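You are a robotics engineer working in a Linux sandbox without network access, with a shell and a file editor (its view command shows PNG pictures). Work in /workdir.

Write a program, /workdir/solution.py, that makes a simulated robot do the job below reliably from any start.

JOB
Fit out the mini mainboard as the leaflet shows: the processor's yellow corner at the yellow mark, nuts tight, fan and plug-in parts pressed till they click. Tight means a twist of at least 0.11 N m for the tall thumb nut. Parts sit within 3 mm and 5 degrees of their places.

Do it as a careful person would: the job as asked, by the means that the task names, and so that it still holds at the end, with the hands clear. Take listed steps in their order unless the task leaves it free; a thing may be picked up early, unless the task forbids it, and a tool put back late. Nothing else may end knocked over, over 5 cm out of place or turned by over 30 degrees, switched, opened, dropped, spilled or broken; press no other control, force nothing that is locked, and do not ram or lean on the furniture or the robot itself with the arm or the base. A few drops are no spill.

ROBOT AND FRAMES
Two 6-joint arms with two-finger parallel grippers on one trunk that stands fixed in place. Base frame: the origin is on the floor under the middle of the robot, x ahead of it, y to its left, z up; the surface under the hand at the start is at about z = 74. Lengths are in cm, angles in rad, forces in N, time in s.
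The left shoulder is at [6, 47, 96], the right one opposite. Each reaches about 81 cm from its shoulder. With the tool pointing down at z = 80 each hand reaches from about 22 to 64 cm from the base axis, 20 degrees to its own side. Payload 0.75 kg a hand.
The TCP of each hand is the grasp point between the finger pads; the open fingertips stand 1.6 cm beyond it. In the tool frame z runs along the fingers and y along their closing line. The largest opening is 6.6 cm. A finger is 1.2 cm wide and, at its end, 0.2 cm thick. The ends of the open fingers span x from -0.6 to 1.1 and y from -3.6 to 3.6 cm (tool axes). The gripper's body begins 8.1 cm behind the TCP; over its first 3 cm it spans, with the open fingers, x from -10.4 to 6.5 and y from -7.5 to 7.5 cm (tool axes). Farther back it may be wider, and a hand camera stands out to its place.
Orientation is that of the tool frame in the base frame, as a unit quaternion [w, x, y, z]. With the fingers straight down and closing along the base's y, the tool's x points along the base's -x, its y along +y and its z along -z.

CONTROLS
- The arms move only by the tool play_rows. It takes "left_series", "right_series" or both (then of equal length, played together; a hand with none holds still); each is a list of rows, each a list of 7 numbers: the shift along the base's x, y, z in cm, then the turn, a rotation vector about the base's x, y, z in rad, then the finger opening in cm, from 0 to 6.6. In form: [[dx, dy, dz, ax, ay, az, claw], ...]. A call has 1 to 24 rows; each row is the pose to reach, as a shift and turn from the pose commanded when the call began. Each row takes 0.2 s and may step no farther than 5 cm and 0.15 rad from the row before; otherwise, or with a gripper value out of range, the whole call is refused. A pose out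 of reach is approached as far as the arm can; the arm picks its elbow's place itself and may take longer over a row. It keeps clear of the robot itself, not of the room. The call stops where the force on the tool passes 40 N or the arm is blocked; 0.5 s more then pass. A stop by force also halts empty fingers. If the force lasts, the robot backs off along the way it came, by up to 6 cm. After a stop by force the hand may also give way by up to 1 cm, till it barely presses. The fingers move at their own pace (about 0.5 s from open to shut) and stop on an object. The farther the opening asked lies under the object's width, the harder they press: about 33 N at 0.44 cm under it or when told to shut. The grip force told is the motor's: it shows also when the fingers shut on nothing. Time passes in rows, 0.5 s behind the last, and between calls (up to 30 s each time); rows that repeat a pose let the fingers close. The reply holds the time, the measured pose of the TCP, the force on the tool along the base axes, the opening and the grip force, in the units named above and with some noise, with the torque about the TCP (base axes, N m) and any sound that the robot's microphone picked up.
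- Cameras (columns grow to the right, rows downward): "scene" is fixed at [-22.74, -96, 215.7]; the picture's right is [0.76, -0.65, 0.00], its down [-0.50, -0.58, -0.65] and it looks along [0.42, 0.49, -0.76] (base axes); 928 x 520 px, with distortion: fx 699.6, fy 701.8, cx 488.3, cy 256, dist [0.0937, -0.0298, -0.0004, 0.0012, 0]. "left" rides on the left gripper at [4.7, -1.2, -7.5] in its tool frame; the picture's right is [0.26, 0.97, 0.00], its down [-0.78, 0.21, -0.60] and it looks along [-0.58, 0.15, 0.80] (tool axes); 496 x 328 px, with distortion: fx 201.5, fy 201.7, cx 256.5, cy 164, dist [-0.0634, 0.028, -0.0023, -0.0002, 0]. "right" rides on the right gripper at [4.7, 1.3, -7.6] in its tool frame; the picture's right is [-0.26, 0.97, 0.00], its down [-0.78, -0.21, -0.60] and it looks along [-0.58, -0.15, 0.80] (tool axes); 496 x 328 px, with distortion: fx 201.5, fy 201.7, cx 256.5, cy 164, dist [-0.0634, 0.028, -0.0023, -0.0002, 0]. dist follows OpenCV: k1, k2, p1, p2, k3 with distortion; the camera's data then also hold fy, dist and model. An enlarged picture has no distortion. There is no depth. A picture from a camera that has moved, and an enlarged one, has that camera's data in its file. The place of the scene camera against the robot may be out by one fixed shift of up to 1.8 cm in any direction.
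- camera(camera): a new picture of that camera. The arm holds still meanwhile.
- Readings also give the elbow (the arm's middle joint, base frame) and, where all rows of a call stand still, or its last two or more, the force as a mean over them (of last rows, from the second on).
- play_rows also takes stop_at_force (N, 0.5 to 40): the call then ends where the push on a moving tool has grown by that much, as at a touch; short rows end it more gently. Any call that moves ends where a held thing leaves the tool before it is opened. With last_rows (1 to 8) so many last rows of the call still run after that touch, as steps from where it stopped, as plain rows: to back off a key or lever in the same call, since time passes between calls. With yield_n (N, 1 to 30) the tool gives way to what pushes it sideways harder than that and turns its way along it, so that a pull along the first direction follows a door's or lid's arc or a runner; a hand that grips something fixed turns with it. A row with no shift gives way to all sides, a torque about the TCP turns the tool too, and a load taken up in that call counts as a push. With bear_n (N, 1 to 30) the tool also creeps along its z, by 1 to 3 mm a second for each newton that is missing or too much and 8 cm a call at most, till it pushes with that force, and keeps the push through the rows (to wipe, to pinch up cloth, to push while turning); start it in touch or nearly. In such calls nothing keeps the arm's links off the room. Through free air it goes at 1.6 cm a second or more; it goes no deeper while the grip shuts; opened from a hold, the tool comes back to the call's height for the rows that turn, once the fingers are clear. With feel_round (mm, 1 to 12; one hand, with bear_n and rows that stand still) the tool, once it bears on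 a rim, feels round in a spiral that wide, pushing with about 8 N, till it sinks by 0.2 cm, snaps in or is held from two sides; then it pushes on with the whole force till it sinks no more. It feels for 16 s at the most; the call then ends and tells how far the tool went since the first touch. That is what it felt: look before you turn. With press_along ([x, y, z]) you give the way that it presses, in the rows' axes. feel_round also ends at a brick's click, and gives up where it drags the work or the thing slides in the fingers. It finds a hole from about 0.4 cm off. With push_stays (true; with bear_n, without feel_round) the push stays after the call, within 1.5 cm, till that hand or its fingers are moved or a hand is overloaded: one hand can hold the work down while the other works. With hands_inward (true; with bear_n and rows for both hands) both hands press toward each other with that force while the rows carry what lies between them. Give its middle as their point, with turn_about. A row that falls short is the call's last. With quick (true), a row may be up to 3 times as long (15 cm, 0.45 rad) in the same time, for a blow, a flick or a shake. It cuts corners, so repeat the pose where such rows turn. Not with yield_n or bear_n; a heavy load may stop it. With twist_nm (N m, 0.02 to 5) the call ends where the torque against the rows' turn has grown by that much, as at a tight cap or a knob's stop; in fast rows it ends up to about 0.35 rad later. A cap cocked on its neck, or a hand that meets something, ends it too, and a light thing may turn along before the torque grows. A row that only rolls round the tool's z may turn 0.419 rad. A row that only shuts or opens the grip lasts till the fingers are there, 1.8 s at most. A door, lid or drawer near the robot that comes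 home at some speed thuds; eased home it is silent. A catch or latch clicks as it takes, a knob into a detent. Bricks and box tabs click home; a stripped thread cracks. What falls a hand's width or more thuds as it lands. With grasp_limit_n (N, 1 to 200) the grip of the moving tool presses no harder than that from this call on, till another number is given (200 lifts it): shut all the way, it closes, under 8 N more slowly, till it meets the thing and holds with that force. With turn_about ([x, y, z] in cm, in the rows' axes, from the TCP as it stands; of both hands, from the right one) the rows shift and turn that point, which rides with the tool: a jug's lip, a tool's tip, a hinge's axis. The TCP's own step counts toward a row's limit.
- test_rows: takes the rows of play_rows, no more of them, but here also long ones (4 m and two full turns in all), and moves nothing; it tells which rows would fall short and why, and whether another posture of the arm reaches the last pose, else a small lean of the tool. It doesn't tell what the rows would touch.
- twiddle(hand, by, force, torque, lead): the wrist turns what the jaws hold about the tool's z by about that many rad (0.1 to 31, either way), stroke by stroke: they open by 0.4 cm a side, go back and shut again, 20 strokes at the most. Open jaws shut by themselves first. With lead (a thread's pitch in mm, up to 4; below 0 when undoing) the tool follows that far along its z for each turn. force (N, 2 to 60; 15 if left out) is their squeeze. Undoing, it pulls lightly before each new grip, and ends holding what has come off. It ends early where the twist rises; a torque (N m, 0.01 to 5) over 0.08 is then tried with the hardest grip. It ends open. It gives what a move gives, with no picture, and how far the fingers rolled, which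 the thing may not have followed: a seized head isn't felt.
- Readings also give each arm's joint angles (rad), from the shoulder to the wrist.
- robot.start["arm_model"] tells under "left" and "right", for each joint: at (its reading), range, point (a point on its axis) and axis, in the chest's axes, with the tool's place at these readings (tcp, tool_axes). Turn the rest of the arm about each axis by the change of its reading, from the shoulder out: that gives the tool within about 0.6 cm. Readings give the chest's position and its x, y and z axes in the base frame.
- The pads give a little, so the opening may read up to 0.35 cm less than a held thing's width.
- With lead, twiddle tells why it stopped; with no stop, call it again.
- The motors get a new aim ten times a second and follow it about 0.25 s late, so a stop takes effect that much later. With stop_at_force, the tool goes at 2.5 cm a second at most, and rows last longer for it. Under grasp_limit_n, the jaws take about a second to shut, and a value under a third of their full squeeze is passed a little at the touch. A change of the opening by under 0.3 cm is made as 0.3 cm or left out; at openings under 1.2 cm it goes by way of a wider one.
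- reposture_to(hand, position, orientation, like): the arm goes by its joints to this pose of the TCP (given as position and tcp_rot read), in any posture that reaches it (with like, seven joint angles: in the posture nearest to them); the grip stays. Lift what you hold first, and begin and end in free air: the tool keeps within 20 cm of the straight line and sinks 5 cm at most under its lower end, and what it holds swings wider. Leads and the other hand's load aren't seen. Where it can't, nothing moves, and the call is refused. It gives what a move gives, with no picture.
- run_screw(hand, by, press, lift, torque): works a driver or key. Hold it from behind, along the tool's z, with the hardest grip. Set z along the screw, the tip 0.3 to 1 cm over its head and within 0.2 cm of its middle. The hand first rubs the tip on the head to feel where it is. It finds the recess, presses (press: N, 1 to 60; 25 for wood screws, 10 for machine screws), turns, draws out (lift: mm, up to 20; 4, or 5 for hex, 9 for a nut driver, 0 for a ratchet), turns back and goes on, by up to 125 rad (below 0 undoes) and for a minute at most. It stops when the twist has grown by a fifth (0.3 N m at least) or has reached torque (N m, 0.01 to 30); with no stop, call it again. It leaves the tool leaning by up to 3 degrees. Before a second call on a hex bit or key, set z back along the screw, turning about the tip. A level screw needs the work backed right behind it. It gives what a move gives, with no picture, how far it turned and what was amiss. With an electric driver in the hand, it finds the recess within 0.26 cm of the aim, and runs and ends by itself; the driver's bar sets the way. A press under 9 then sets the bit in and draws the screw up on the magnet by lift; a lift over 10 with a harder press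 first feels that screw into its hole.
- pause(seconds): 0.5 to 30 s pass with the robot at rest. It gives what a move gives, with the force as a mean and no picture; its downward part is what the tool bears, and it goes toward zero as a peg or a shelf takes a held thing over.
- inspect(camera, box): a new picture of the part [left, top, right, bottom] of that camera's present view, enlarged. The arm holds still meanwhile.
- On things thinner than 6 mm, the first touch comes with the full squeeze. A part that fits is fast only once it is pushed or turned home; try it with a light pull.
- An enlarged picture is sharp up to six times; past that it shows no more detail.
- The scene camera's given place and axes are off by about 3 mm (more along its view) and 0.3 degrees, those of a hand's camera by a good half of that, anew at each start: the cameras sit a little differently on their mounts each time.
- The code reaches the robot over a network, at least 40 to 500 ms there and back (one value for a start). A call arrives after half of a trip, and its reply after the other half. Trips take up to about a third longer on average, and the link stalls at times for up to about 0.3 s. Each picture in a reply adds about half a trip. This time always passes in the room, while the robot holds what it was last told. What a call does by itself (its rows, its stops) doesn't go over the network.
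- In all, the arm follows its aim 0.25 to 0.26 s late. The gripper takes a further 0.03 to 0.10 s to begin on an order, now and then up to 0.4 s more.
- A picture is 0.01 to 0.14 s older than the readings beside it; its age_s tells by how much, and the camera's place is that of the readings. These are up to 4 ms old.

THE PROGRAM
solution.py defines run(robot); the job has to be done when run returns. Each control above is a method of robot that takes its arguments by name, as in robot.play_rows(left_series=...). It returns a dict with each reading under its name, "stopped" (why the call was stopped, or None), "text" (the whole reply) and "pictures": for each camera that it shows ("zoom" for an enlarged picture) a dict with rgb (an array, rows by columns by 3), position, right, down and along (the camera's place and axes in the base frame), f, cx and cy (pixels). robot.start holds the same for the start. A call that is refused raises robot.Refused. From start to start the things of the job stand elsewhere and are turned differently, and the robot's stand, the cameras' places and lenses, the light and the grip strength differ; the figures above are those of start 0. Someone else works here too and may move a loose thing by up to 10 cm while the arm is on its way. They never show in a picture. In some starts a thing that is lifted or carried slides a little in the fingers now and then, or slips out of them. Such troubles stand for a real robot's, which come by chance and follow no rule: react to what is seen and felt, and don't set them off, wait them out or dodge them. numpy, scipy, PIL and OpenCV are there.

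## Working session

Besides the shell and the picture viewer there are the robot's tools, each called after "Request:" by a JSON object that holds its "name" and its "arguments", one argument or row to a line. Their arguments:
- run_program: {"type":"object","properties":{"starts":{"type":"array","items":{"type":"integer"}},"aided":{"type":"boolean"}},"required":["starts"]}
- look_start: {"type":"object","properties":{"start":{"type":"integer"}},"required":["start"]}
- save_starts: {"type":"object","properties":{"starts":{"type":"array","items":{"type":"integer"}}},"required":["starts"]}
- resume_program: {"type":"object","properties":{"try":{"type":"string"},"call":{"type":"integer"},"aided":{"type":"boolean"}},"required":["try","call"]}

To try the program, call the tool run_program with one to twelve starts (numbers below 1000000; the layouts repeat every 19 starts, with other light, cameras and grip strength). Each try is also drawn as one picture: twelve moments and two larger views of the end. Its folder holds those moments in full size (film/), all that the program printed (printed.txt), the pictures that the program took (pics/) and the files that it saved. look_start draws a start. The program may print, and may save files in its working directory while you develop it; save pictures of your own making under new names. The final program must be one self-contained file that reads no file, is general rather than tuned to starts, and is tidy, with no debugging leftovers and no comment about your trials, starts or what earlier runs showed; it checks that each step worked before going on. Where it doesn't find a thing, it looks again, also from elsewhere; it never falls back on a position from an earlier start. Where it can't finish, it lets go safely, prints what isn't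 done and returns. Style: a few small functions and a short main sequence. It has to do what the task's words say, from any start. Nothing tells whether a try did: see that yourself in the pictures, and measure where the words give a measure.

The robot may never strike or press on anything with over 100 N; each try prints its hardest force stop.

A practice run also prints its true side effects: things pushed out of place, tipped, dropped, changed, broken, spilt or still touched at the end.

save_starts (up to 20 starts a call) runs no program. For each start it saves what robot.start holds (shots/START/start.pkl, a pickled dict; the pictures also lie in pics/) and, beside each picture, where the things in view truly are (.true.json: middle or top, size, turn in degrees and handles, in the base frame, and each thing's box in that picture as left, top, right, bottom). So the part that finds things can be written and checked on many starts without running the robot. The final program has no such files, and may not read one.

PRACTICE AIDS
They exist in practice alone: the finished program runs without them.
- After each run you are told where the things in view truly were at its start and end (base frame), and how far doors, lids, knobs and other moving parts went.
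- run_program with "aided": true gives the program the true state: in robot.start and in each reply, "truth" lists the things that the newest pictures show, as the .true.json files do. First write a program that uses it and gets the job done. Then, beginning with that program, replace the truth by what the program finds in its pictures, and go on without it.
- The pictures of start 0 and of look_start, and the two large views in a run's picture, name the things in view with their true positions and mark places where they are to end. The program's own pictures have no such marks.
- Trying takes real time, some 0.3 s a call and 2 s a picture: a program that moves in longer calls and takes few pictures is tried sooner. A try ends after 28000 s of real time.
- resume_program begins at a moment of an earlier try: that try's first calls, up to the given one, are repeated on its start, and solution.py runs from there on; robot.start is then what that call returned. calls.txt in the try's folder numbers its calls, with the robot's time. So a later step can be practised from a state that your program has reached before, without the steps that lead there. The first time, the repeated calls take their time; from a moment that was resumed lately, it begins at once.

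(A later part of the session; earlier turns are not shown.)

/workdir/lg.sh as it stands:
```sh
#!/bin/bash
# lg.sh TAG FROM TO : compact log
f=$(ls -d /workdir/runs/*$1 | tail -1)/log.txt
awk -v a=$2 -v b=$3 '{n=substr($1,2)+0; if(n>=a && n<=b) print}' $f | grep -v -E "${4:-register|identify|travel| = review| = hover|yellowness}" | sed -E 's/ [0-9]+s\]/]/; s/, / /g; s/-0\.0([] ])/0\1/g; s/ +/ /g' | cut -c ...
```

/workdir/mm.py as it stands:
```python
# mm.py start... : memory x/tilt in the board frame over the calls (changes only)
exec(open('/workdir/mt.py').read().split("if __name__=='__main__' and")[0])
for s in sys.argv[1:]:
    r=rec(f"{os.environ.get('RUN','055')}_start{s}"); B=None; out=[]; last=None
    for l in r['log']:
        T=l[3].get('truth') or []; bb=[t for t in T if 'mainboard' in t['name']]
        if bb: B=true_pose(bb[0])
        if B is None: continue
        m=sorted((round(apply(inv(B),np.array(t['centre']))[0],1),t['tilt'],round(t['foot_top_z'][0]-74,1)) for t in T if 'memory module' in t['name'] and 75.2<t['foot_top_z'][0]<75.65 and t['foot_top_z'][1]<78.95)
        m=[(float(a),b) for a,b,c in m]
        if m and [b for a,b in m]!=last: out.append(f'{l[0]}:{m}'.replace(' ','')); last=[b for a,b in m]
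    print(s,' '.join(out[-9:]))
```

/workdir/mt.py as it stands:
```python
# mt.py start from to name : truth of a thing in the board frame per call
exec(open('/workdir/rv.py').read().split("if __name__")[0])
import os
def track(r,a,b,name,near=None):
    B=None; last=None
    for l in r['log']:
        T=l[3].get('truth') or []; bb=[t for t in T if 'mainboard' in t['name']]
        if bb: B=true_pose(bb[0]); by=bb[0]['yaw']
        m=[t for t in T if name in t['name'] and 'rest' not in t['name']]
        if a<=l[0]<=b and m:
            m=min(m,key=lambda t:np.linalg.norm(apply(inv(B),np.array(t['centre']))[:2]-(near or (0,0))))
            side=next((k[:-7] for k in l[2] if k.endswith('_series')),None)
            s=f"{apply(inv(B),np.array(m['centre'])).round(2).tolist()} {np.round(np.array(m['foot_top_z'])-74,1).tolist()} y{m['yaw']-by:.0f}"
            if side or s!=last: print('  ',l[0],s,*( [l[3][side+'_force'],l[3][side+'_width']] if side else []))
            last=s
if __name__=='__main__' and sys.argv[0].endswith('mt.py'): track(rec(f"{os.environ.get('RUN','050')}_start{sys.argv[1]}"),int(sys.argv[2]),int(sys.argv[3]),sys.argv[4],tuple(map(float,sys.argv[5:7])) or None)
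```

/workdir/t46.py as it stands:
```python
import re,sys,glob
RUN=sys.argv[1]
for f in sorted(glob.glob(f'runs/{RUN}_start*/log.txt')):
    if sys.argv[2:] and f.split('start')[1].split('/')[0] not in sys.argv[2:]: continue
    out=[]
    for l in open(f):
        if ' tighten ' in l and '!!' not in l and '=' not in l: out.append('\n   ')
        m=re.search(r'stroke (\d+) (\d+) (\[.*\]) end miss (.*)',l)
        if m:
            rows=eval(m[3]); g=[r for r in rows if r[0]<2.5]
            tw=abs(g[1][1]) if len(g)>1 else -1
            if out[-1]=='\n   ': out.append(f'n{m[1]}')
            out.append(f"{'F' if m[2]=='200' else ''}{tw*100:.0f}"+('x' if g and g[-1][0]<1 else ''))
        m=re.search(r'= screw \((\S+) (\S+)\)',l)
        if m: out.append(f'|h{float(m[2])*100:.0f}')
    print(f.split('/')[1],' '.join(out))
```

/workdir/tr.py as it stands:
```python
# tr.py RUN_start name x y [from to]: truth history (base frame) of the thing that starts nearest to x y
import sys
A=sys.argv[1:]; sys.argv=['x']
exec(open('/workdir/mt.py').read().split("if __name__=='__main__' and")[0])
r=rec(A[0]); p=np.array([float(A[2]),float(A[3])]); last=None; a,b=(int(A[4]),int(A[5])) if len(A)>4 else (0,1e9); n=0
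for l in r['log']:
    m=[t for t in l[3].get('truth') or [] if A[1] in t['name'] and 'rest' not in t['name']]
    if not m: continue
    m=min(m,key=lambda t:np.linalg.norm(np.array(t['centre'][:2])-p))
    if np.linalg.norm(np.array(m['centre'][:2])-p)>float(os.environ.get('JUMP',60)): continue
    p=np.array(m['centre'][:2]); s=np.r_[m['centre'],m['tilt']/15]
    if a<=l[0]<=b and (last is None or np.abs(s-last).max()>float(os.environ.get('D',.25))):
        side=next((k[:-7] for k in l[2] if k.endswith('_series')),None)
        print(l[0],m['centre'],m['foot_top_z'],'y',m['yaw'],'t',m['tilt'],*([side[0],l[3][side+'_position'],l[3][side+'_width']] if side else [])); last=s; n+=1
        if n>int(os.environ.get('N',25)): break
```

```bash
cd /workdir; export RUN=060; ls runs | tail -14; ls runs/060_start95 | head -30; python3 t46.py 060 | cut -c1-220; python3 mm.py 95 96 97 100 102 106 107 109 110 111 113 | cut -c1-200
```

```text
059_start39
059_start59
060_start100
060_start102
060_start106
060_start107
060_start109
060_start110
060_start111
060_start112
060_start113
060_start95
060_start96
060_start97
calls.txt
ck0.pkl
ck1039.pkl
ck1191.pkl
ck1346.pkl
ck1410.pkl
ck1465.pkl
ck149.pkl
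ck1514.pkl
ck208.pkl
ck347.pkl
ck445.pkl
ck480.pkl
ck512.pkl
ck547.pkl
ck58.pkl
ck582.pkl
ck615.pkl
ck847.pkl
film
film.png
log.txt
pics
printed.txt
rec.pkl
solution.py
060_start100 
    n13 10 4 8 4 7 4 3 4 2 5 6 6 4 8 1 |h21 3 6 6 9 5 5 5 9 3 10 8 9 11 11 12 |h3 F16 F20 F21 F18 F21 |h4 
    n14 2 2 4 3 7 5 1 5 6 8 6 4 3 |h22 0 3 1 4 6 7 6 6 6 5 9 7 6 |h5 F19 F18 F12 F9 F9 F15 |h6 
    n44 6 5 6 4 |h18 7 7 15 17 |h2 F28 F31 F27 |h3 
    n26 8 6 6 7 7 9 6 |h20 8 6 4 9 13 13 17 |h2 F24 F18 F25 |h3
060_start102 
    n44 6 2 6 7 |h22 10 6 14 17 |h6 F19 F15 F19 F16 F21 |h6 
    n44 7 3 7 9 |h20 8 6 14 14 |h3 F18 F20 F22 F21 |h3 
    n44 6 12 8 0 |h21 5 5 14 11 |h5 F18 F18 F17 F15 F19 |h4 
    n44 10 8 12 4 |h21 9 12 11 19 |h4 F16 F25 F22 F26 |h4
060_start106 
    n22 7 12 7 5 6 4 6 6 5 |h18 6 5 4 7 16 15 17 7 |h4 F21 F16 F21 F14 |h3 
    n18 5 5 7 4 7 3 4 2 9 4 |h18 1 2 7 4 4 6 11 11 8 12 |h2 F8 F15 F19 |h2 
    n44 5 6 4 6 |h20 4 8 10 13 |h3 F23 F15 F17 F19 |h2 
    n44 3 7 5 7 |h21 8 5 16 0x 
    n17 F22 F16 F16 F17 |h2
060_start107 
    n44 7 8 2 7 |h19 7 3 14 16 |h2 F16 F20 F13 |h1 
    n21 7 9 7 3 5 6 7 7 6 |h18 8 4 7 5 4 7 11 16 |h2 F25 F24 F28 |h2 
    n44 7 8 9 7 |h21 6 9 18 21 |h4 F20 F19 F21 F21 |h4 
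    n44 8 4 9 6 |h19 4 5 11 15 |h3 F20 F20 F22 F23 |h2
060_start109 
    n23 6 5 5 6 3 6 5 3 |h20 2 3 5 3 6 11 7 10 |h2 F22 F18 F16 |h3 
    n18 2 6 3 4 7 3 0 7 4 2 |h22 3 4 0 4 3 5 9 12 14 13 |h4 F17 F18 F13 F10 |h4 F17 F12 F16 F13 |h4 
    n44 4 10 6 5 |h20 4 2 16 8 |h3 F22 F25 F22 F22 |h3 
    n44 10 6 7 9 |h18 9 7 17 15 |h2 F31 F29 F28 |h2
060_start110 
    n8 7 3 0 7 7 5 2 3 3 5 4 4 8 5 7 3 3 7 2 4 1 4 5 1 4 |h23 8 3 4 2 4 3 5 4 1 2 4 3 6 3 3 8 0 2 2 3 6 9 10 12 8 |h4 F21 F22 F27 F18 F22 F19 F24 F17 F18 |h4 
    n12 3 4 4 3 2 5 3 7 7 5 2 3 4 4 4 7 |h22 0 4 1 5 0 1 3 8 1 1 4 5 3 2 1 4 |h0 F8 F2x 
    n16 F20 F22 F17 F15 |h2 
    n17 6 5 6 4 7 6 2 5 4 7 7 |h20 3 7 5 6 3 5 9 9 12 12 13 |h4 F31 F32 F25 F25 |h4 
    n44 4 6 3 12 |h20 9 8 13 3x 
    n17 F19 F18 F10 F13 F6 |h3 F14 F12 F17 F19 |h2
060_start111 
    n44 7 7 9 6 |h19 6 12 17 14 |h2 F25 F34 F32 |h2 
    n18 7 7 5 8 5 9 4 5 2 7 |h20 5 8 6 5 2 7 8 15 14 11 |h3 F29 F25 F25 F25 |h3 
    n44 4 5 3 11 |h20 4 5 15 17 |h3 F20 F19 F20 F23 |h3 
    n44 7 3 5 2 |h21 6 8 14 13 |h2 F30 F28 F31 |h0
060_start112 
    n45 8 6 6 8 |h20 5 11 14 10 |h4 F22 F14 F12 F15 |h4 
    n44 7 4 8 9 |h20 8 7 14 11 |h4 F19 F15 F18 F15 |h2 
    n44 6 8 8 6 |h22 5 7 18 19 |h4 F27 F27 F29 F32 |h4
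060_start113 
    n15 1 4 6 5 4 3 7 4 9 8 9 1x 
    n16 4 9 2 2x 
    n17 2 8 4 6 5 16 15 12 11 11 |h5 F23 F20 F17 F22 F16 |h5 
    n15 5 3 1 3 3 2 7 3 4 5 4 4 4 |h18 2 3 2 6 7 7 6 10 12 19 16 |h2 F31 F27 F30 F28 |h3 
    n44 5 5 7 3 |h20 8 6 12 12 |h3 F22 F10 F13 F14 |h4 
    n28 8 6 8 5 6 3 7 |h19 7 11 7 16 14 12 |h4 F29 F23 F22 F22 |h4
060_start95 
    n18 6 2 2 2 9 9 1 2 5 8 |h23 2 3 4 4 2 6 13 7 10 10 |h6 F20 F19 F17 F23 F21 |h5 
    n18 7 5 6 3 5 7 2 7 5 5 |h20 4 2 6 2 7 8 9 11 4 11 |h2 F18 F17 F18 |h2 
    n44 3 5 6 6 |h20 8 3 15 12 |h4 F19 F23 F18 F21 |h3 
    n44 8 6 0 8 |h20 8 0 18 16 |h3 F27 F28 F28 F33 |h3
060_start96 
    n44 3 9 3 4 |h18 6 8 13 14 |h2 F29 F23 F20 |h2 
    n44 7 7 8 5 |h22 5 6 12 11 |h5 F24 F29 F24 F26 |h4 
    n44 6 8 8 4 |h21 7 6 11 14 |h4 F17 F17 F19 F19 |h4 
    n44 3 6 6 4 |h20 9 9 15 12 |h2 F26 F21 F24 |h3
060_start97 
    n17 4 5 5 8 4 10 5 6 7 6 6 |h20 3 1 8 4 3 6 5 12 11 11 8 |h4 F27 F23 F20 F19 |h4 
    n13 5 5 3 7 2 2 4 4 3 4 6 3 0 9 7 |h20 6 6 8 7 2 2 4 3 6 11 8 4 9 3 |h3 F20 F12 F16 F15 F12 |h4 F9 F-100 
    n14 F-100 
    n14 F22 F25 F17 F21 F14 F17 |h3 
    n44 6 9 11 5 |h22 7 5 18 11 |h4 F22 F21 F20 F20 |h4 
    n19 9 5 7 9 4 5 5 6 7 5 |h23 8 7 7 7 5 8 9 11 12 8 |h6 F25 F21 F23 F22 F17 |h7
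95 1458:[(5.0,0)] 1507:[(5.0,0),(7.3,0)]
96 1220:[(4.9,0)] 1267:[(4.9,0),(7.2,1)] 1269:[(4.9,1),(7.2,1)] 1270:[(4.9,3),(7.2,1)]
97 1815:[(5.1,2)] 1862:[(5.1,2),(7.8,1)] 1867:[(5.1,2)] 1886:[(5.1,1)] 1920:[(5.1,1),(7.4,2)] 1922:[(5.1,1),(7.4,1)]
100 1551:[(5.0,0)] 1552:[(5.0,1)] 1553:[(5.0,0)] 1577:[(5.0,1)] 1594:[(5.1,1),(7.3,0)]
102 1186:[(5.0,0)] 1259:[(5.0,0),(7.3,0)]
106 1445:[(5.0,0)] 1495:[(5.0,0),(7.3,0)]
107 1498:[(4.9,0)] 1544:[(4.9,0),(7.2,0)]
109 1606:[(5.0,0)] 1660:[(5.0,0),(7.3,0)]
110 1801:[(5.0,0)] 1850:[(5.0,0),(7.3,0)]
111 1356:[(5.1,0)] 1399:[(5.1,0),(7.4,1)] 1400:[(5.1,0),(7.4,0)]
113 1604:[(5.0,0)] 1645:[(5.0,0),(7.3,0)]
```

```bash
cd /workdir; cat devrun.py; cat devkit.py
```

```text
import traceback as _tb
RESUME = None
STOP_AFTER = None
ONLY = None
MINUTES = 85
ATTEMPTS = 4
RANDOM = False
class D: robot = None; fits = []; plays = []; depth = 0; file = None; world = None; notes = []
def log(*a):
    if D.file is None: D.file = open('log.txt', 'w')
    t = next((l[3].get('time') for l in D.robot.log[::-1] if l[3].get('time') is not None), 0) if D.robot else 0
    print(f'[{D.robot.n} {t:.0f}s]', ' ' * D.depth + ' '.join(map(str, a)), file=D.file, flush=True)
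def brief(o):
    if isinstance(o, Thing): return o.kind
    if isinstance(o, Hand): return o.side
    if isinstance(o, (World, Part, View, Route)): return ''
    if isinstance(o, np.ndarray):
        if o.shape == (4, 4): return f'<{o[0,3]:.2f} {o[1,3]:.2f} {o[2,3]:.2f} y{np.degrees(np.arctan2(o[1,0],o[0,0])):.0f} t{np.degrees(np.arccos(min(abs(o[2,2]),1))):.0f}>'
        return str(o.round(3).tolist()) if o.size < 8 else f'arr{o.shape}'
    if isinstance(o, (tuple, list)): return '(' + ' '.join(filter(None, map(brief, o))) + ')' if len(o) < 7 else ''
    if isinstance(o, (float, np.floating)): return f'{o:.3f}'
    if isinstance(o, Solid): return ''
    return str(o)
def _wrap(name, owner=None, entry=False):
    f = getattr(owner, name) if owner else globals()[name]
    def g(*a, **k):
        args = ' '.join(filter(None, map(brief, a)))
        if entry: log(name, args); D.depth += 1
        try: r = f(*a, **k)
        except Exception as e:
            if not getattr(e, 'told', 0): log('!!', name, type(e).__name__, e); e.told = 1
            raise
        finally: D.depth -= entry
        if not entry: log(name, args, '->', brief(r))
        elif r is not None: log(' =', name, brief(r))
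        return r
    setattr(owner, name, g) if owner else globals().__setitem__(name, g)
for _n in 'calibrate survey hover fetch lay_down insert plug click_in tighten withdraw relocate review inspect finish sunk_in stands straightened straddle screw line_up'.split(): _wrap(_n, entry=True)
for _n in 'fit_mount locate_board peck tuck press fingertips misplacement yellowness best_press let_go travel'.split(): _wrap(_n)
for _n in 'settle',: _wrap(_n, Hand)
for _n in 'put',: _wrap(_n, Route)
_fit, _snap, _play, _push, _grip, _stroke, _persist, _run, _stock = fit, Hand.snap, Hand.play, Hand.push, Hand.grip, stroke, persist, run, take_stock
def _meta(v): return dict(number=v.number, T=v.T.copy(), covers=list(v.covers), f=v.f, centre=v.centre, mean=v.rgb.mean((0, 1)), shape=getattr(v, 'shape', None))
def fit(solids, start, spread, views, scene=(), rounds=4):
    T, share = _fit(solids, start, spread, views, scene, rounds)
    f = _sys._getframe(1); names = []
    while f: names.append(f.f_code.co_name); f = f.f_back
    names = [n for n in names if n not in ('g', '<listcomp>', '<genexpr>')]
    if 'take_stock' not in names and 'board_in' not in names and 'find' not in names:
        kind = next((k for k, s in SHAPES.items() if s is solids), '?')
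        D.fits.append(dict(n=D.robot.n, who=names[:4], kind=kind, solids=solids, start=start, spread=spread, views=[_meta(v) for v in views], scene=list(scene), rounds=rounds, T=T, share=share))
        d = offset(start, T); move = middle(solids, T) - middle(solids, start) if solids else d[:3]
        log(f'fit#{len(D.fits)-1}', names[0], kind, [v.number for v in views], f'share {share:.2f} moved', move.round(2).tolist(), np.degrees(d[3:]).round(1).tolist())
    return T, share
def _snap2(s, *a):
    v = _snap(s, *a); v.number = D.robot.n; return v
def _play2(s, path, quick=False):
    q0, trim = s.q, s.trim; _play(s, path, quick)
    D.plays.append(dict(n=D.robot.n, side=s.side, q0=q0, path=np.array(path[-6:]), trim=trim, aim=inverse(s.side, s.aim), q=s.q, held=s.held and s.held.kind, who=_sys._getframe(1).f_code.co_name))
def _force(s): return np.round(s.reply.get(s.side + '_mean force', s.reply[s.side + '_force']), 1).tolist()
def _push2(s, force, *a):
    T = s.pose; _push(s, force, *a); log('push', brief(force), 'moved', (s.pose - T)[:3, 3].round(2).tolist(), *([(s.pose @ s.held.T - D.world.board)[:3, 3].round(2).tolist(), 'slant', round(np.degrees((s.pose @ s.held.T)[2, 1]), 1)] if s.held else []), 'read', _force(s), 'HEARD' * s.heard)
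_rub = Hand.rub
def _rub2(s, force):
    T = s.pose; _rub(s, force); log('rub', brief(force), 'moved', (s.pose - T)[:3, 3].round(2).tolist())
Hand.rub = _rub2
def _grip2(s, opening, *a):
    new = opening != s.opening; _grip(s, opening, *a)
    if new and not D.quiet: log('grip', s.side, round(opening, 2), '->', s.width, s.reply[s.side + '_grasp_force'])
D.quiet = False
def stroke(hand, poses, squeeze):
    n = len(D.robot.log); D.quiet = True
    try: return _stroke(hand, poses, squeeze)
    finally:
        D.quiet = False; s = hand.side
        log('stroke', len(poses), squeeze, [(l[3][s + '_width'], l[3][s + '_torque'][2], l[3][s + '_position'][2]) for l in D.robot.log[n:]], 'end miss', (hand.pose - poses[0])[:3, 3].round(2).tolist())
def take_stock(world, views):
    _stock(world, views); log('stock', ' '.join(f'{t.kind}{brief(t.T)}' for t in world.loose))
def persist(world, task, *a):
    D.world = world; dump(world, f'ck{D.robot.n}.pkl'); log('======', task.__name__, *map(brief, a), 'cpu', round(_time.process_time()), _time.strftime('%H:%M:%S'))
    if STOP_AFTER and a and a[0].kind == STOP_AFTER: return False
    if ONLY and a and a[0].kind not in ONLY: return True
    def limited(world, *a):
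        if world.setbacks >= ATTEMPTS and a: raise GiveUp()
        return task(world, *a)
    try: return _persist(world, limited, *a)
    except GiveUp:
        log('GAVE UP', a[0].kind); D.notes.append(a[0].kind); _persist(world, finish)
        for h in world.hands:
            if h.held: h.held = None; h.grip(5); park(world, h)
        return a[0].kind not in ('processor', 'spacer', 'cooler') or skip_stack(world)
class GiveUp(Exception): pass
def skip_stack(world):
    world.due[1:] = [s for s in world.due[1:] if s.kind not in ('cooler', 'nut', 'fan')]; return True
_print = print
def print(*a, **k):
    if not str(a[0]).startswith('Trying again'): _print(*a, **k)
    elif 'file' not in k: D.again = getattr(D, 'again', []) + [str(a[1])[:40]]
D.t0 = _time.time()
Hand.snap, Hand.play, Hand.push, Hand.grip = _snap2, _play2, _push2, _grip2
def _call_hook(name, r):
    if _time.time() - D.t0 > MINUTES * 60: raise TimeoutError('dev budget')
    e = extra(r) if name != 'inspect' else ''
    if 'heard' in e or r.get('stopped'): log('**', _re.sub(r'(left|right) joints allow[^|]*\|? ?', '', e))
def run(robot):
    global World, prepare
    D.robot = robot = Proxy(robot); robot.hook = _call_hook
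    try:
        if RESUME:
            import glob
            robot.n = int(_re.search(r'ck(\d+)', RESUME)[1]); world = undump(RESUME, robot)
            while world.due and persist(world, fit_part, world.due[0]): world.due.pop(0)
            persist(world, finish); print('due', [s.kind for s in world.due])
        else: _run(robot)
    except Exception:
        log(_tb.format_exc()[-1500:]); print(_tb.format_exc()[-200:])
    finally:
        log('END cpu', round(_time.process_time())); print('setbacks', getattr(D, 'again', []), 'gave up', D.notes, 'calls', robot.n, 'min', round((_time.time() - D.t0) / 60)); dump(dict(fits=D.fits, plays=D.plays, log=robot.log, world=D.world), 'rec.pkl')
import pickle as _pk, sys as _sys, time as _time, os as _os, re as _re
np.set_printoptions(suppress=True, linewidth=200, precision=2)
NAMES = {'green mainboard': 'board', 'processor': 'processor', 'low cooler': 'cooler', 'orange spacer': 'spacer', 'tall thumb nut': 'nut',
         'red memory module': 'memory', 'small fan': 'fan', 'blue drive': 'drive', 'gold heat sink': 'heat sink', 'purple radio module': 'radio', 'memory rest': 'memory rack'}
class Proxy:
    def __init__(s, robot, n=0):
        s.r, s.n, s.start, s.Refused, s.truth, s.log = robot, n, robot.start, robot.Refused, robot.start.get('truth'), []
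    def __getattr__(s, name):
        f = getattr(s.r, name)
        def call(**kw):
            r = f(**kw); s.n += 1
            if r.get('truth'): s.truth = r['truth']
            s.log.append((s.n, name, kw, {k: v for k, v in r.items() if k != 'pictures'}))
            if 'hook' in s.__dict__: s.hook(name, r)
            return r
        return call
def extra(reply):
    return ' | '.join(l for l in reply['text'].split('\n') if not _re.match(r'(left_|right_|chest |time)', l) and l.strip())[:400]
def true_pose(t):
    return pose([*t['centre'][:2], t['foot_top_z'][0]], Z * np.radians(t['yaw']))
def truth_of(robot, kind):
    return [t for t in robot.truth if NAMES.get(t['name']) == kind]
def draw(view, solids, T, around=(), s=1, im=None, col=(255, 0, 255)):
    if im is None: im = cv2.resize(np.clip(view.rgb * 150, 0, 255).astype('uint8'), None, fx=s, fy=s, interpolation=cv2.INTER_CUBIC)
    rows, px, ac, a, b = outline(view, solids, T, around)
    for p in (px + .5) * s - .5: cv2.circle(im, (int(p[0] * 16), int(p[1] * 16)), 10, col, -1, cv2.LINE_AA, 4)
    return im
def save(ims, name='tmp/a.png', n=3):
    h = max(i.shape[0] for i in ims); w = max(i.shape[1] for i in ims)
    ims = [np.pad(i, ((0, h - i.shape[0]), (0, w - i.shape[1]), (0, 0))) for i in ims]
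    while len(ims) % n: ims.append(ims[0] * 0)
    cv2.imwrite(name, np.vstack([np.hstack(ims[i:i + n]) for i in range(0, len(ims), n)])[..., ::-1])
def raw(view): return np.clip(view.rgb * 150, 0, 255).astype('uint8')
class _P(_pk.Pickler):
    def persistent_id(s, o):
        if isinstance(o, Proxy): return 'robot'
        if isinstance(o, type) and globals().get(o.__name__) is o and o.__module__ == Proxy.__module__: return o.__name__
class _U(_pk.Unpickler):
    robot = None
    def persistent_load(s, i): return s.robot if i == 'robot' else globals()[i]
def dump(o, name):
    with open(name, 'wb') as f: _P(f).dump(o)
def undump(name, robot=None):
    u = _U(open(name, 'rb')); u.robot = robot; return u.load()
```

```bash
cd /workdir; export RUN=060; ./lg.sh 060_start112 866 945 'register|travel|yellowness|by_fins|<listcomp>' | head -120; python3 tr.py 060_start112 nut 51 -13 | tail -8
```

```text
[866] let_go right -> nut
[866] fetch nut
[866] hover nut
[869] grip left 4.97 -> 4.93 0.1
[869] review left nut
[870] fit#484 fit_loose memory [870] share 0.82 moved [-0.01 0.03 -0.02] [-0.1 0.2 -0.4]
[870] fit#485 fit_loose memory [870] share 0.82 moved [-0.01 0.0 0] [0 0.0 0]
[870] fit#486 fit_loose memory rack [870] share 0.91 moved [0.09 0.01 -0.16] [0.2 0.0 1.8]
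[870] fit#487 fit_loose memory rack [870] share 0.71 moved [-0.03 -0.08 -0.01] [0.1 0.0 0]
[870] fit#488 fit_about nut [870] share 1.00 moved [0.16 -0.24 0.09] [-0.1 -0.2 0]
[871] fit#489 fit_loose nut [870 871] share 0.96 moved [-0.03 -0.02 0.09] [-0.1 0.4 0.7]
[871] fit#490 fit_loose nut [870 871] share 0.92 moved [0.03 0.01 0.03] [-0.1 0.5 0.1]
[871] = review 
[871] = hover (left nut <0.22 -0.13 3.61 y150 t4>)
[872] grip left 3.67 -> 3.63 0.2
[874] settle left <29.18 -1.99 80.09 y-179 t3> 0.200 -> [0.024 0.103 0.119]
[875] fit#491 fit_loose nut [871 875] share 0.48 moved [-0.03 -0.01 0.11] [-0.2 0.1 0.9]
[875] fit#492 fit_loose nut [871 875] share 0.43 moved [0.03 0.01 0.03] [0 0.5 0.0]
[875] fit#493 fetch nut [875] share 0.00 moved [0.0 0.0 0.0] [0 0.0 0.0]
[875] !! fetch Setback the nut has moved
[875] withdraw 
[876] push [0.0 0.0 0.0] moved [0.05 0.05 -0.04] read [1.0 -0.3 -0.3] 
[877] grip left 4.53 -> 4.53 0.0
[878] push [0.0 0.0 0.0] moved [0.02 0.06 -0.11] read [-0.3 0.3 1.8] 
[879] grip right 3.65 -> 3.65 0.0
[882] fetch nut
[882] hover nut
[884] grip left 4.97 -> 4.93 0.0
[884] review left nut
[885] fit#495 fit_loose memory [885] share 0.74 moved [0.03 -0.04 0.08] [-0.6 0.2 0.1]
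[885] fit#496 fit_loose memory [885] share 0.74 moved [0.02 -0.02 0.0] [0 0.0 -0.1]
[885] fit#497 fit_loose memory rack [885] share 0.88 moved [0.06 -0.16 0.01] [0.1 0.0 -1.3]
[885] fit#498 fit_loose memory rack [885] share 0.83 moved [-0.05 0.02 0] [0.1 0.0 -0.5]
[885] fit#499 fit_about nut [885] share 0.09 moved [0.6 0.31 0.74] [0.5 5.3 -0.1]
[885] fit#500 fit_about nut [885] share 0.39 moved [0.71 0.64 1.35] [0.0 14.6 0]
[885] fit#501 fit_about nut [885] share 0.00 moved [-0.06 0.12 0.01] [-1.4 0.2 0.0]
[885] fit#502 fit_about nut [885] share 0.00 moved [0.01 0.12 0.03] [-1.2 0.5 0.0]
[885] fit#503 fit_about nut [885] share 0.00 moved [0.03 0.09 0.03] [-0.7 0.6 0.0]
[886] fit#504 fit_loose nut [885 886] share 0.87 moved [-0.04 -0.02 0.08] [0.4 -1.3 3.1]
[886] fit#505 fit_loose nut [885 886] share 0.50 moved [0.01 -0.05 -0.01] [2.0 -0.4 0.0]
[886] = review 
[888] review left nut
[889] fit#507 fit_about nut [889] share 0.85 moved [-0.36 -0.04 -0.32] [0.1 -0.5 0.5]
[890] fit#508 fit_loose nut [889 890] share 0.80 moved [-0.01 0.02 0.04] [-0.1 0.3 -0.1]
[890] fit#509 fit_loose nut [889 890] share 0.41 moved [0.01 0 0] [-0.6 0 0.0]
[890] = review 
[891] review left nut
[892] fit#511 fit_about nut [892] share 0.92 moved [0.36 0.03 0.09] [-0.3 -2.1 -0.8]
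[893] fit#512 fit_loose nut [892 893] share 0.90 moved [-0.02 0.03 0.15] [-0.1 0.9 -0.4]
[893] fit#513 fit_loose nut [892 893] share 0.54 moved [-0.01 0.07 0] [0.1 -0.1 0.0]
[893] = review 
[894] review left nut
[895] fit#515 fit_about nut [895] share 0.83 moved [-0.33 -0.01 -0.22] [0.6 0.6 0.7]
[896] fit#516 fit_loose nut [895 896] share 0.81 moved [-0.02 0.03 0.06] [-0.7 0.2 2.1]
[896] fit#517 fit_loose nut [895 896] share 0.44 moved [0.05 -0.08 0] [-1.3 0.1 0.0]
[896] = review 
[897] review left nut
[898] fit#519 fit_about nut [898] share 0.89 moved [0.38 0 0.04] [-0.1 -2.0 -0.6]
[899] fit#520 fit_loose nut [898 899] share 0.90 moved [-0.01 0.02 0.13] [0 1.1 -1.2]
[899] fit#521 fit_loose nut [898 899] share 0.56 moved [-0.01 0.07 -0.01] [-0.1 -0.1 0.0]
[899] = review 
[899] !! hover Setback no way was found to take the nut
[899] withdraw 
[900] push [0.0 0.0 0.0] moved [-0.02 0.02 0.03] read [-0.5 0.7 -0.9] 
[901] grip left 5.83 -> 5.83 0.1
[902] push [0.0 0.0 0.0] moved [0.15 0.14 0.27] read [-0.2 0.0 0.9] 
[903] grip right 4.55 -> 4.55 0.1
[906] fetch nut
[906] hover nut
[908] grip left 4.97 -> 4.93 0.0
[908] review left nut
[909] fit#523 fit_about nut [909] share 0.93 moved [-0.32 -0.08 -0.25] [0.3 0.7 0.3]
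[910] fit#524 fit_loose nut [909 910] share 0.83 moved [-0.02 0.02 0.04] [-0.2 0.3 1.7]
[910] fit#525 fit_loose nut [909 910] share 0.45 moved [0.04 -0.04 0] [-1.4 0.1 0.0]
[910] = review 
[910] = hover (left nut <-1.09 0.00 3.17 y-0 t50>)
[911] grip left 3.67 -> 3.63 0.1
[913] settle left <27.38 3.75 78.74 y109 t29> 0.200 -> [0.082 -0.153 0.095]
[914] fit#526 fit_loose nut [910 914] share 0.48 moved [-0.01 0.05 0.06] [-0.1 -0.4 1.3]
[914] fit#527 fit_loose nut [910 914] share 0.32 moved [-0.1 0.44 -0.04] [-1.9 0.2 0.0]
[914] fit#528 fetch nut [914] share 0.12 moved [0.0 0 0.0] [0.0 0 0.0]
[914] !! fetch Setback the nut has moved
[914] withdraw 
[915] push [0.0 0.0 0.0] moved [-0.07 0.02 0] read [-1.6 0.7 0.1] 
[916] grip left 4.53 -> 4.53 0.1
[917] push [0.0 0.0 0.0] moved [-0.1 -0.08 -0.14] read [-1.3 -0.6 -1.4] 
[918] grip right 5.45 -> 5.45 0.1
[921] fetch nut
[921] hover nut
[923] grip left 4.97 -> 4.93 0.0
[923] review left nut
[924] fit#530 fit_about nut [924] share 0.90 moved [0.32 0.01 0.06] [-0.1 -2.0 -0.6]
[925] fit#531 fit_loose nut [924 925] share 0.91 moved [0 0.03 0.13] [-0.2 1.0 -2.6]
[925] fit#532 fit_loose nut [924 925] share 0.52 moved [-0.02 0.06 0] [-1.0 0.0 0]
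[925] = review 
[926] review left nut
[927] fit#534 fit_about nut [927] share 0.90 moved [-0.28 -0.04 -0.2] [0.5 0.7 0.3]
[928] fit#535 fit_loose nut [927 928] share 0.85 moved [-0.02 -0.01 0.01] [-0.1 0.3 1.1]
[928] fit#536 fit_loose nut [927 928] share 0.47 moved [0.04 -0.05 0] [-1.2 0.1 0.0]
[928] = review 
[929] review left nut
[930] fit#538 fit_about nut [930] share 0.93 moved [0.32 0.05 0.05] [-0.2 -2.0 -0.6]
[931] fit#539 fit_loose nut [930 931] share 0.91 moved [-0.01 0.03 0.16] [0 1.0 -0.1]
[931] fit#540 fit_loose nut [930 931] share 0.57 moved [-0.02 0.06 0] [-0.4 -0.1 0.0]
[931] = review 
[932] review left nut
[933] fit#542 fit_about nut [933] share 0.95 moved [-0.32 -0.08 -0.27] [0.6 0.5 0.5]
[934] fit#543 fit_loose nut [933 934] share 0.86 moved [-0.02 0.02 0.05] [-0.5 0.3 1.5]
[934] fit#544 fit_loose nut [933 934] share 0.48 moved [0.05 -0.04 -0.01] [-1.4 0.1 0.0]
[934] = review 
[935] review left nut
[936] fit#546 fit_about nut [936] share 0.89 moved [0.34 0.02 0.09] [-0.2 -1.9 -0.5]
[937] fit#547 fit_loose nut [936 937] share 0.89 moved [-0.01 0.02 0.14] [0.1 1.0 -1.1]
[937] fit#548 fit_loose nut [936 937] share 0.57 moved [-0.01 0.06 -0.01] [-0.1 -0.1 0.0]
[937] = review 
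[937] !! hover Setback no way was found to take the nut
[937] withdraw 
[938] push [0.0 0.0 0.0] moved [0.0 0.05 0.03] read [-0.2 0.3 -0.8] 
[939] grip left 5.83 -> 5.83 0.0
[940] push [0.0 0.0 0.0] moved [0.12 0.06 0.21] read [-0.3 -0.3 1.5] 
1 [51.1, -13.7, 75.7] [74.0, 77.4] y -126.0 t 78
```

```bash
cd /workdir; export RUN=060; cat mv.py; python3 mv.py 112:490 112:493 112:504 112:508 112:512 112:528; python3 tr.py 060_start112 nut 29 0 | tail -12
```

```text
# mv.py start:fit# ... -> tmp/a.png
exec(open('/workdir/rv.py').read().split("if __name__")[0])
import os
RUN=os.environ.get('RUN','050'); ims=[]; R={}
for a in sys.argv[1:]:
    s,k=a.split(':'); r=R.get(s) or R.setdefault(s,rec(f'{RUN}_start{s}')); f=r['fits'][int(k)]
    for m in f['views']:
        v=revive(r,m); im=draw(v,f['solids'] or v.shape,f['T'],f['scene'],float(os.environ.get('S',1)))
        cv2.putText(im,f"{s}#{k} {f['who'][0]} {m['number']} {f['share']:.2f}",(5,18),0,.55,(255,255,0),2); ims.append(im)
save(ims,'tmp/a.png',min(len(ims),int(os.environ.get('N',4))))
1 [47.3, -5.8, 75.0] [74.0, 76.0] y 89.0 t 90
1103 [47.5, -5.5, 79.1] [78.1, 80.1] y -125.0 t 90 r [47.73, -5.34, 80.08] 3.23
1104 [51.2, -8.6, 75.7] [74.0, 77.4] y -124.0 t 78 r [31.79, -19.8, 77.99] 3.23
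1252 [51.2, -8.5, 79.7] [78.0, 81.4] y -123.0 t 78 r [51.21, -8.23, 80.56] 3.23
1253 [51.1, -13.8, 75.7] [73.9, 77.4] y -127.0 t 77 r [30.24, -20.11, 78.04] 3.23
```

View /workdir/tmp/a.png

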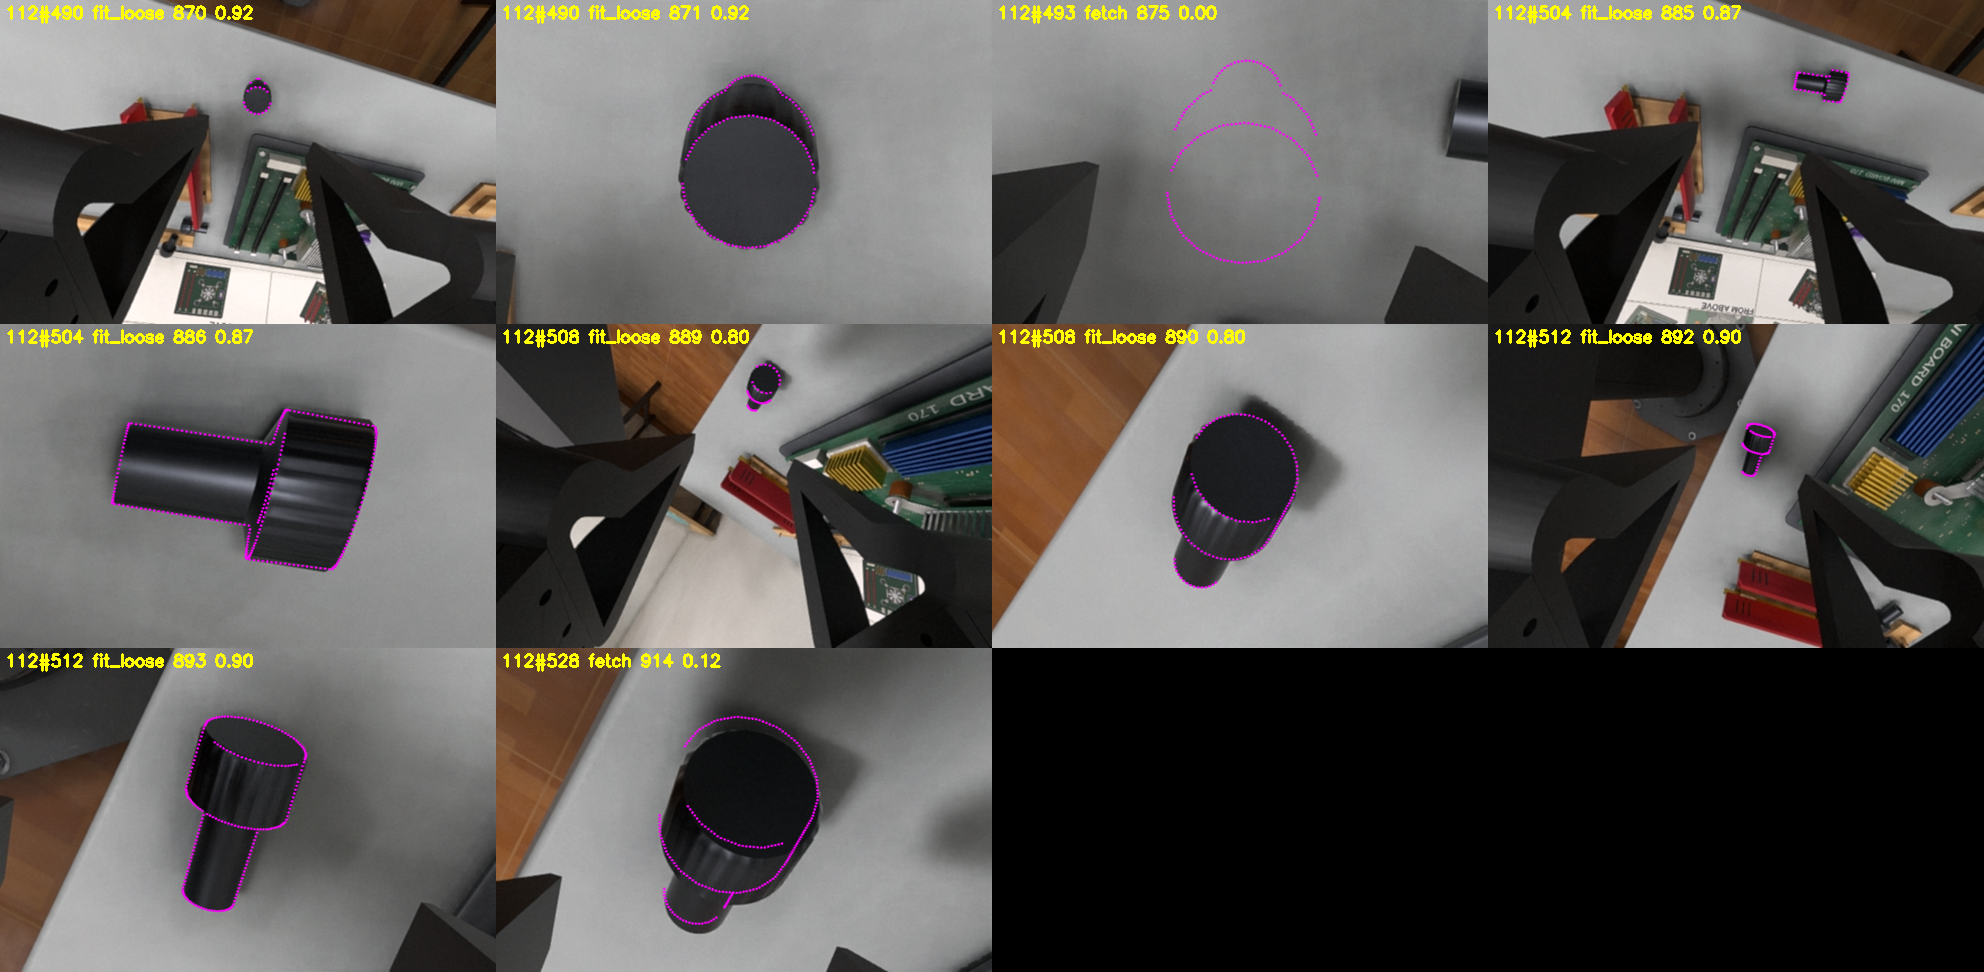

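```bash
cd /workdir; export RUN=060; for s in 95 96 97 100 102 106 107 109 110 111 112 113; do grep -B3 'has moved' runs/060_start$s/log.txt | grep -E 'fit#.* fetch|fit_loose' | sed "s/^/$s /" | sed -E 's/ +/ /g' | cut -c1-130; done
```

```text
95 [356 545s] fit#188 fit_loose radio [352, 356] share 0.50 moved [-0.01, -0.0, 0.03] [0.0, 0.1, 0.0]
95 [356 545s] fit#189 fit_loose radio [352, 356] share 0.50 moved [0.01, -0.0, 0.02] [-0.1, 0.1, -0.0]
95 [356 545s] fit#190 fetch radio [356] share 0.00 moved [0.0, -0.0, 0.0] [0.0, -0.0, -0.0]
107 [485 779s] fit#243 fit_loose spacer [481, 485] share 0.63 moved [-0.05, 0.01, 0.15] [0.0, -0.0, -0.1]
107 [485 779s] fit#244 fit_loose spacer [481, 485] share 0.62 moved [0.05, -0.01, 0.04] [-0.0, 0.1, -0.0]
107 [485 779s] fit#245 fetch spacer [485] share 0.00 moved [0.0, -0.0, 0.0] [-0.0, 0.0, -0.0]
107 [537 864s] fit#281 fit_loose spacer [533, 537] share 0.68 moved [0.01, -0.01, -0.06] [-0.0, 0.0, 0.2]
107 [537 864s] fit#282 fit_loose spacer [533, 537] share 0.66 moved [-0.01, 0.01, -0.0] [-0.0, -0.0, 0.0]
107 [537 864s] fit#283 fetch spacer [537] share 0.30 moved [-0.0, -0.0, -0.0] [0.0, -0.0, 0.0]
110 [459 650s] fit#251 fit_loose spacer [455, 459] share 0.67 moved [-0.01, -0.01, -0.08] [-0.1, 0.0, -0.2]
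110 [459 650s] fit#252 fit_loose spacer [455, 459] share 0.65 moved [0.0, 0.01, 0.01] [-0.0, 0.0, 0.0]
110 [459 650s] fit#253 fetch spacer [459] share 0.24 moved [-0.0, -0.0, 0.0] [0.0, -0.0, -0.0]
111 [338 418s] fit#192 fit_loose spacer [334, 338] share 0.62 moved [-0.02, -0.02, 0.1] [0.1, -0.0, 0.1]
111 [338 418s] fit#193 fit_loose spacer [334, 338] share 0.62 moved [0.02, 0.02, 0.03] [0.0, 0.0, -0.0]
111 [338 418s] fit#194 fetch spacer [338] share 0.00 moved [-0.0, -0.0, -0.0] [-0.0, -0.0, 0.0]
112 [120 168s] fit#50 fit_loose processor [116, 120] share 0.66 moved [0.04, 0.01, -0.14] [0.2, -0.3, -0.2]
112 [120 168s] fit#51 fit_loose processor [116, 120] share 0.57 moved [-0.04, -0.01, -0.07] [-0.3, -0.0, 0.1]
112 [120 168s] fit#52 fetch processor [120] share 0.24 moved [-0.0, -0.0, -0.0] [0.0, -0.0, 0.0]
112 [622 825s] fit#324 fit_loose spacer [618, 622] share 0.69 moved [0.0, 0.0, -0.02] [0.0, 0.0, 0.1]
112 [622 825s] fit#325 fit_loose spacer [618, 622] share 0.67 moved [-0.0, -0.0, -0.0] [0.0, 0.0, 0.0]
112 [622 825s] fit#326 fetch spacer [622] share 0.18 moved [-0.0, -0.0, -0.0] [0.0, -0.0, 0.0]
112 [711 945s] fit#373 fit_loose spacer [707, 711] share 0.65 moved [-0.01, 0.0, 0.03] [0.0, -0.0, -0.1]
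112 [711 945s] fit#374 fit_loose spacer [707, 711] share 0.65 moved [0.01, -0.0, 0.01] [0.0, 0.0, -0.0]
112 [711 945s] fit#375 fetch spacer [711] share 0.22 moved [-0.0, -0.0, -0.0] [0.0, -0.0, -0.0]
112 [763 1016s] fit#403 fit_loose spacer [759, 763] share 0.67 moved [0.0, -0.0, -0.01] [0.0, 0.0, 0.1]
112 [763 1016s] fit#404 fit_loose spacer [759, 763] share 0.68 moved [-0.0, 0.0, -0.01] [0.0, 0.0, 0.0]
112 [763 1016s] fit#405 fetch spacer [763] share 0.27 moved [-0.0, -0.0, -0.0] [0.0, -0.0, -0.0]
112 [875 1196s] fit#491 fit_loose nut [871, 875] share 0.48 moved [-0.03, -0.01, 0.11] [-0.2, 0.1, 0.9]
112 [875 1196s] fit#492 fit_loose nut [871, 875] share 0.43 moved [0.03, 0.01, 0.03] [-0.0, 0.5, 0.0]
112 [875 1196s] fit#493 fetch nut [875] share 0.00 moved [0.0, 0.0, 0.0] [-0.0, 0.0, 0.0]
112 [914 1261s] fit#526 fit_loose nut [910, 914] share 0.48 moved [-0.01, 0.05, 0.06] [-0.1, -0.4, 1.3]
112 [914 1261s] fit#527 fit_loose nut [910, 914] share 0.32 moved [-0.1, 0.44, -0.04] [-1.9, 0.2, 0.0]
112 [914 1261s] fit#528 fetch nut [914] share 0.12 moved [0.0, -0.0, 0.0] [0.0, -0.0, 0.0]
113 [240 379s] fit#111 fit_loose heat sink [236, 240] share 0.46 moved [-0.02, 0.02, -0.04] [0.0, 0.2, -0.0]
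113 [240 379s] fit#112 fetch heat sink [240] share 0.00 moved [0.0, 0.0, -0.0] [-0.0, -0.0, 0.0]
```

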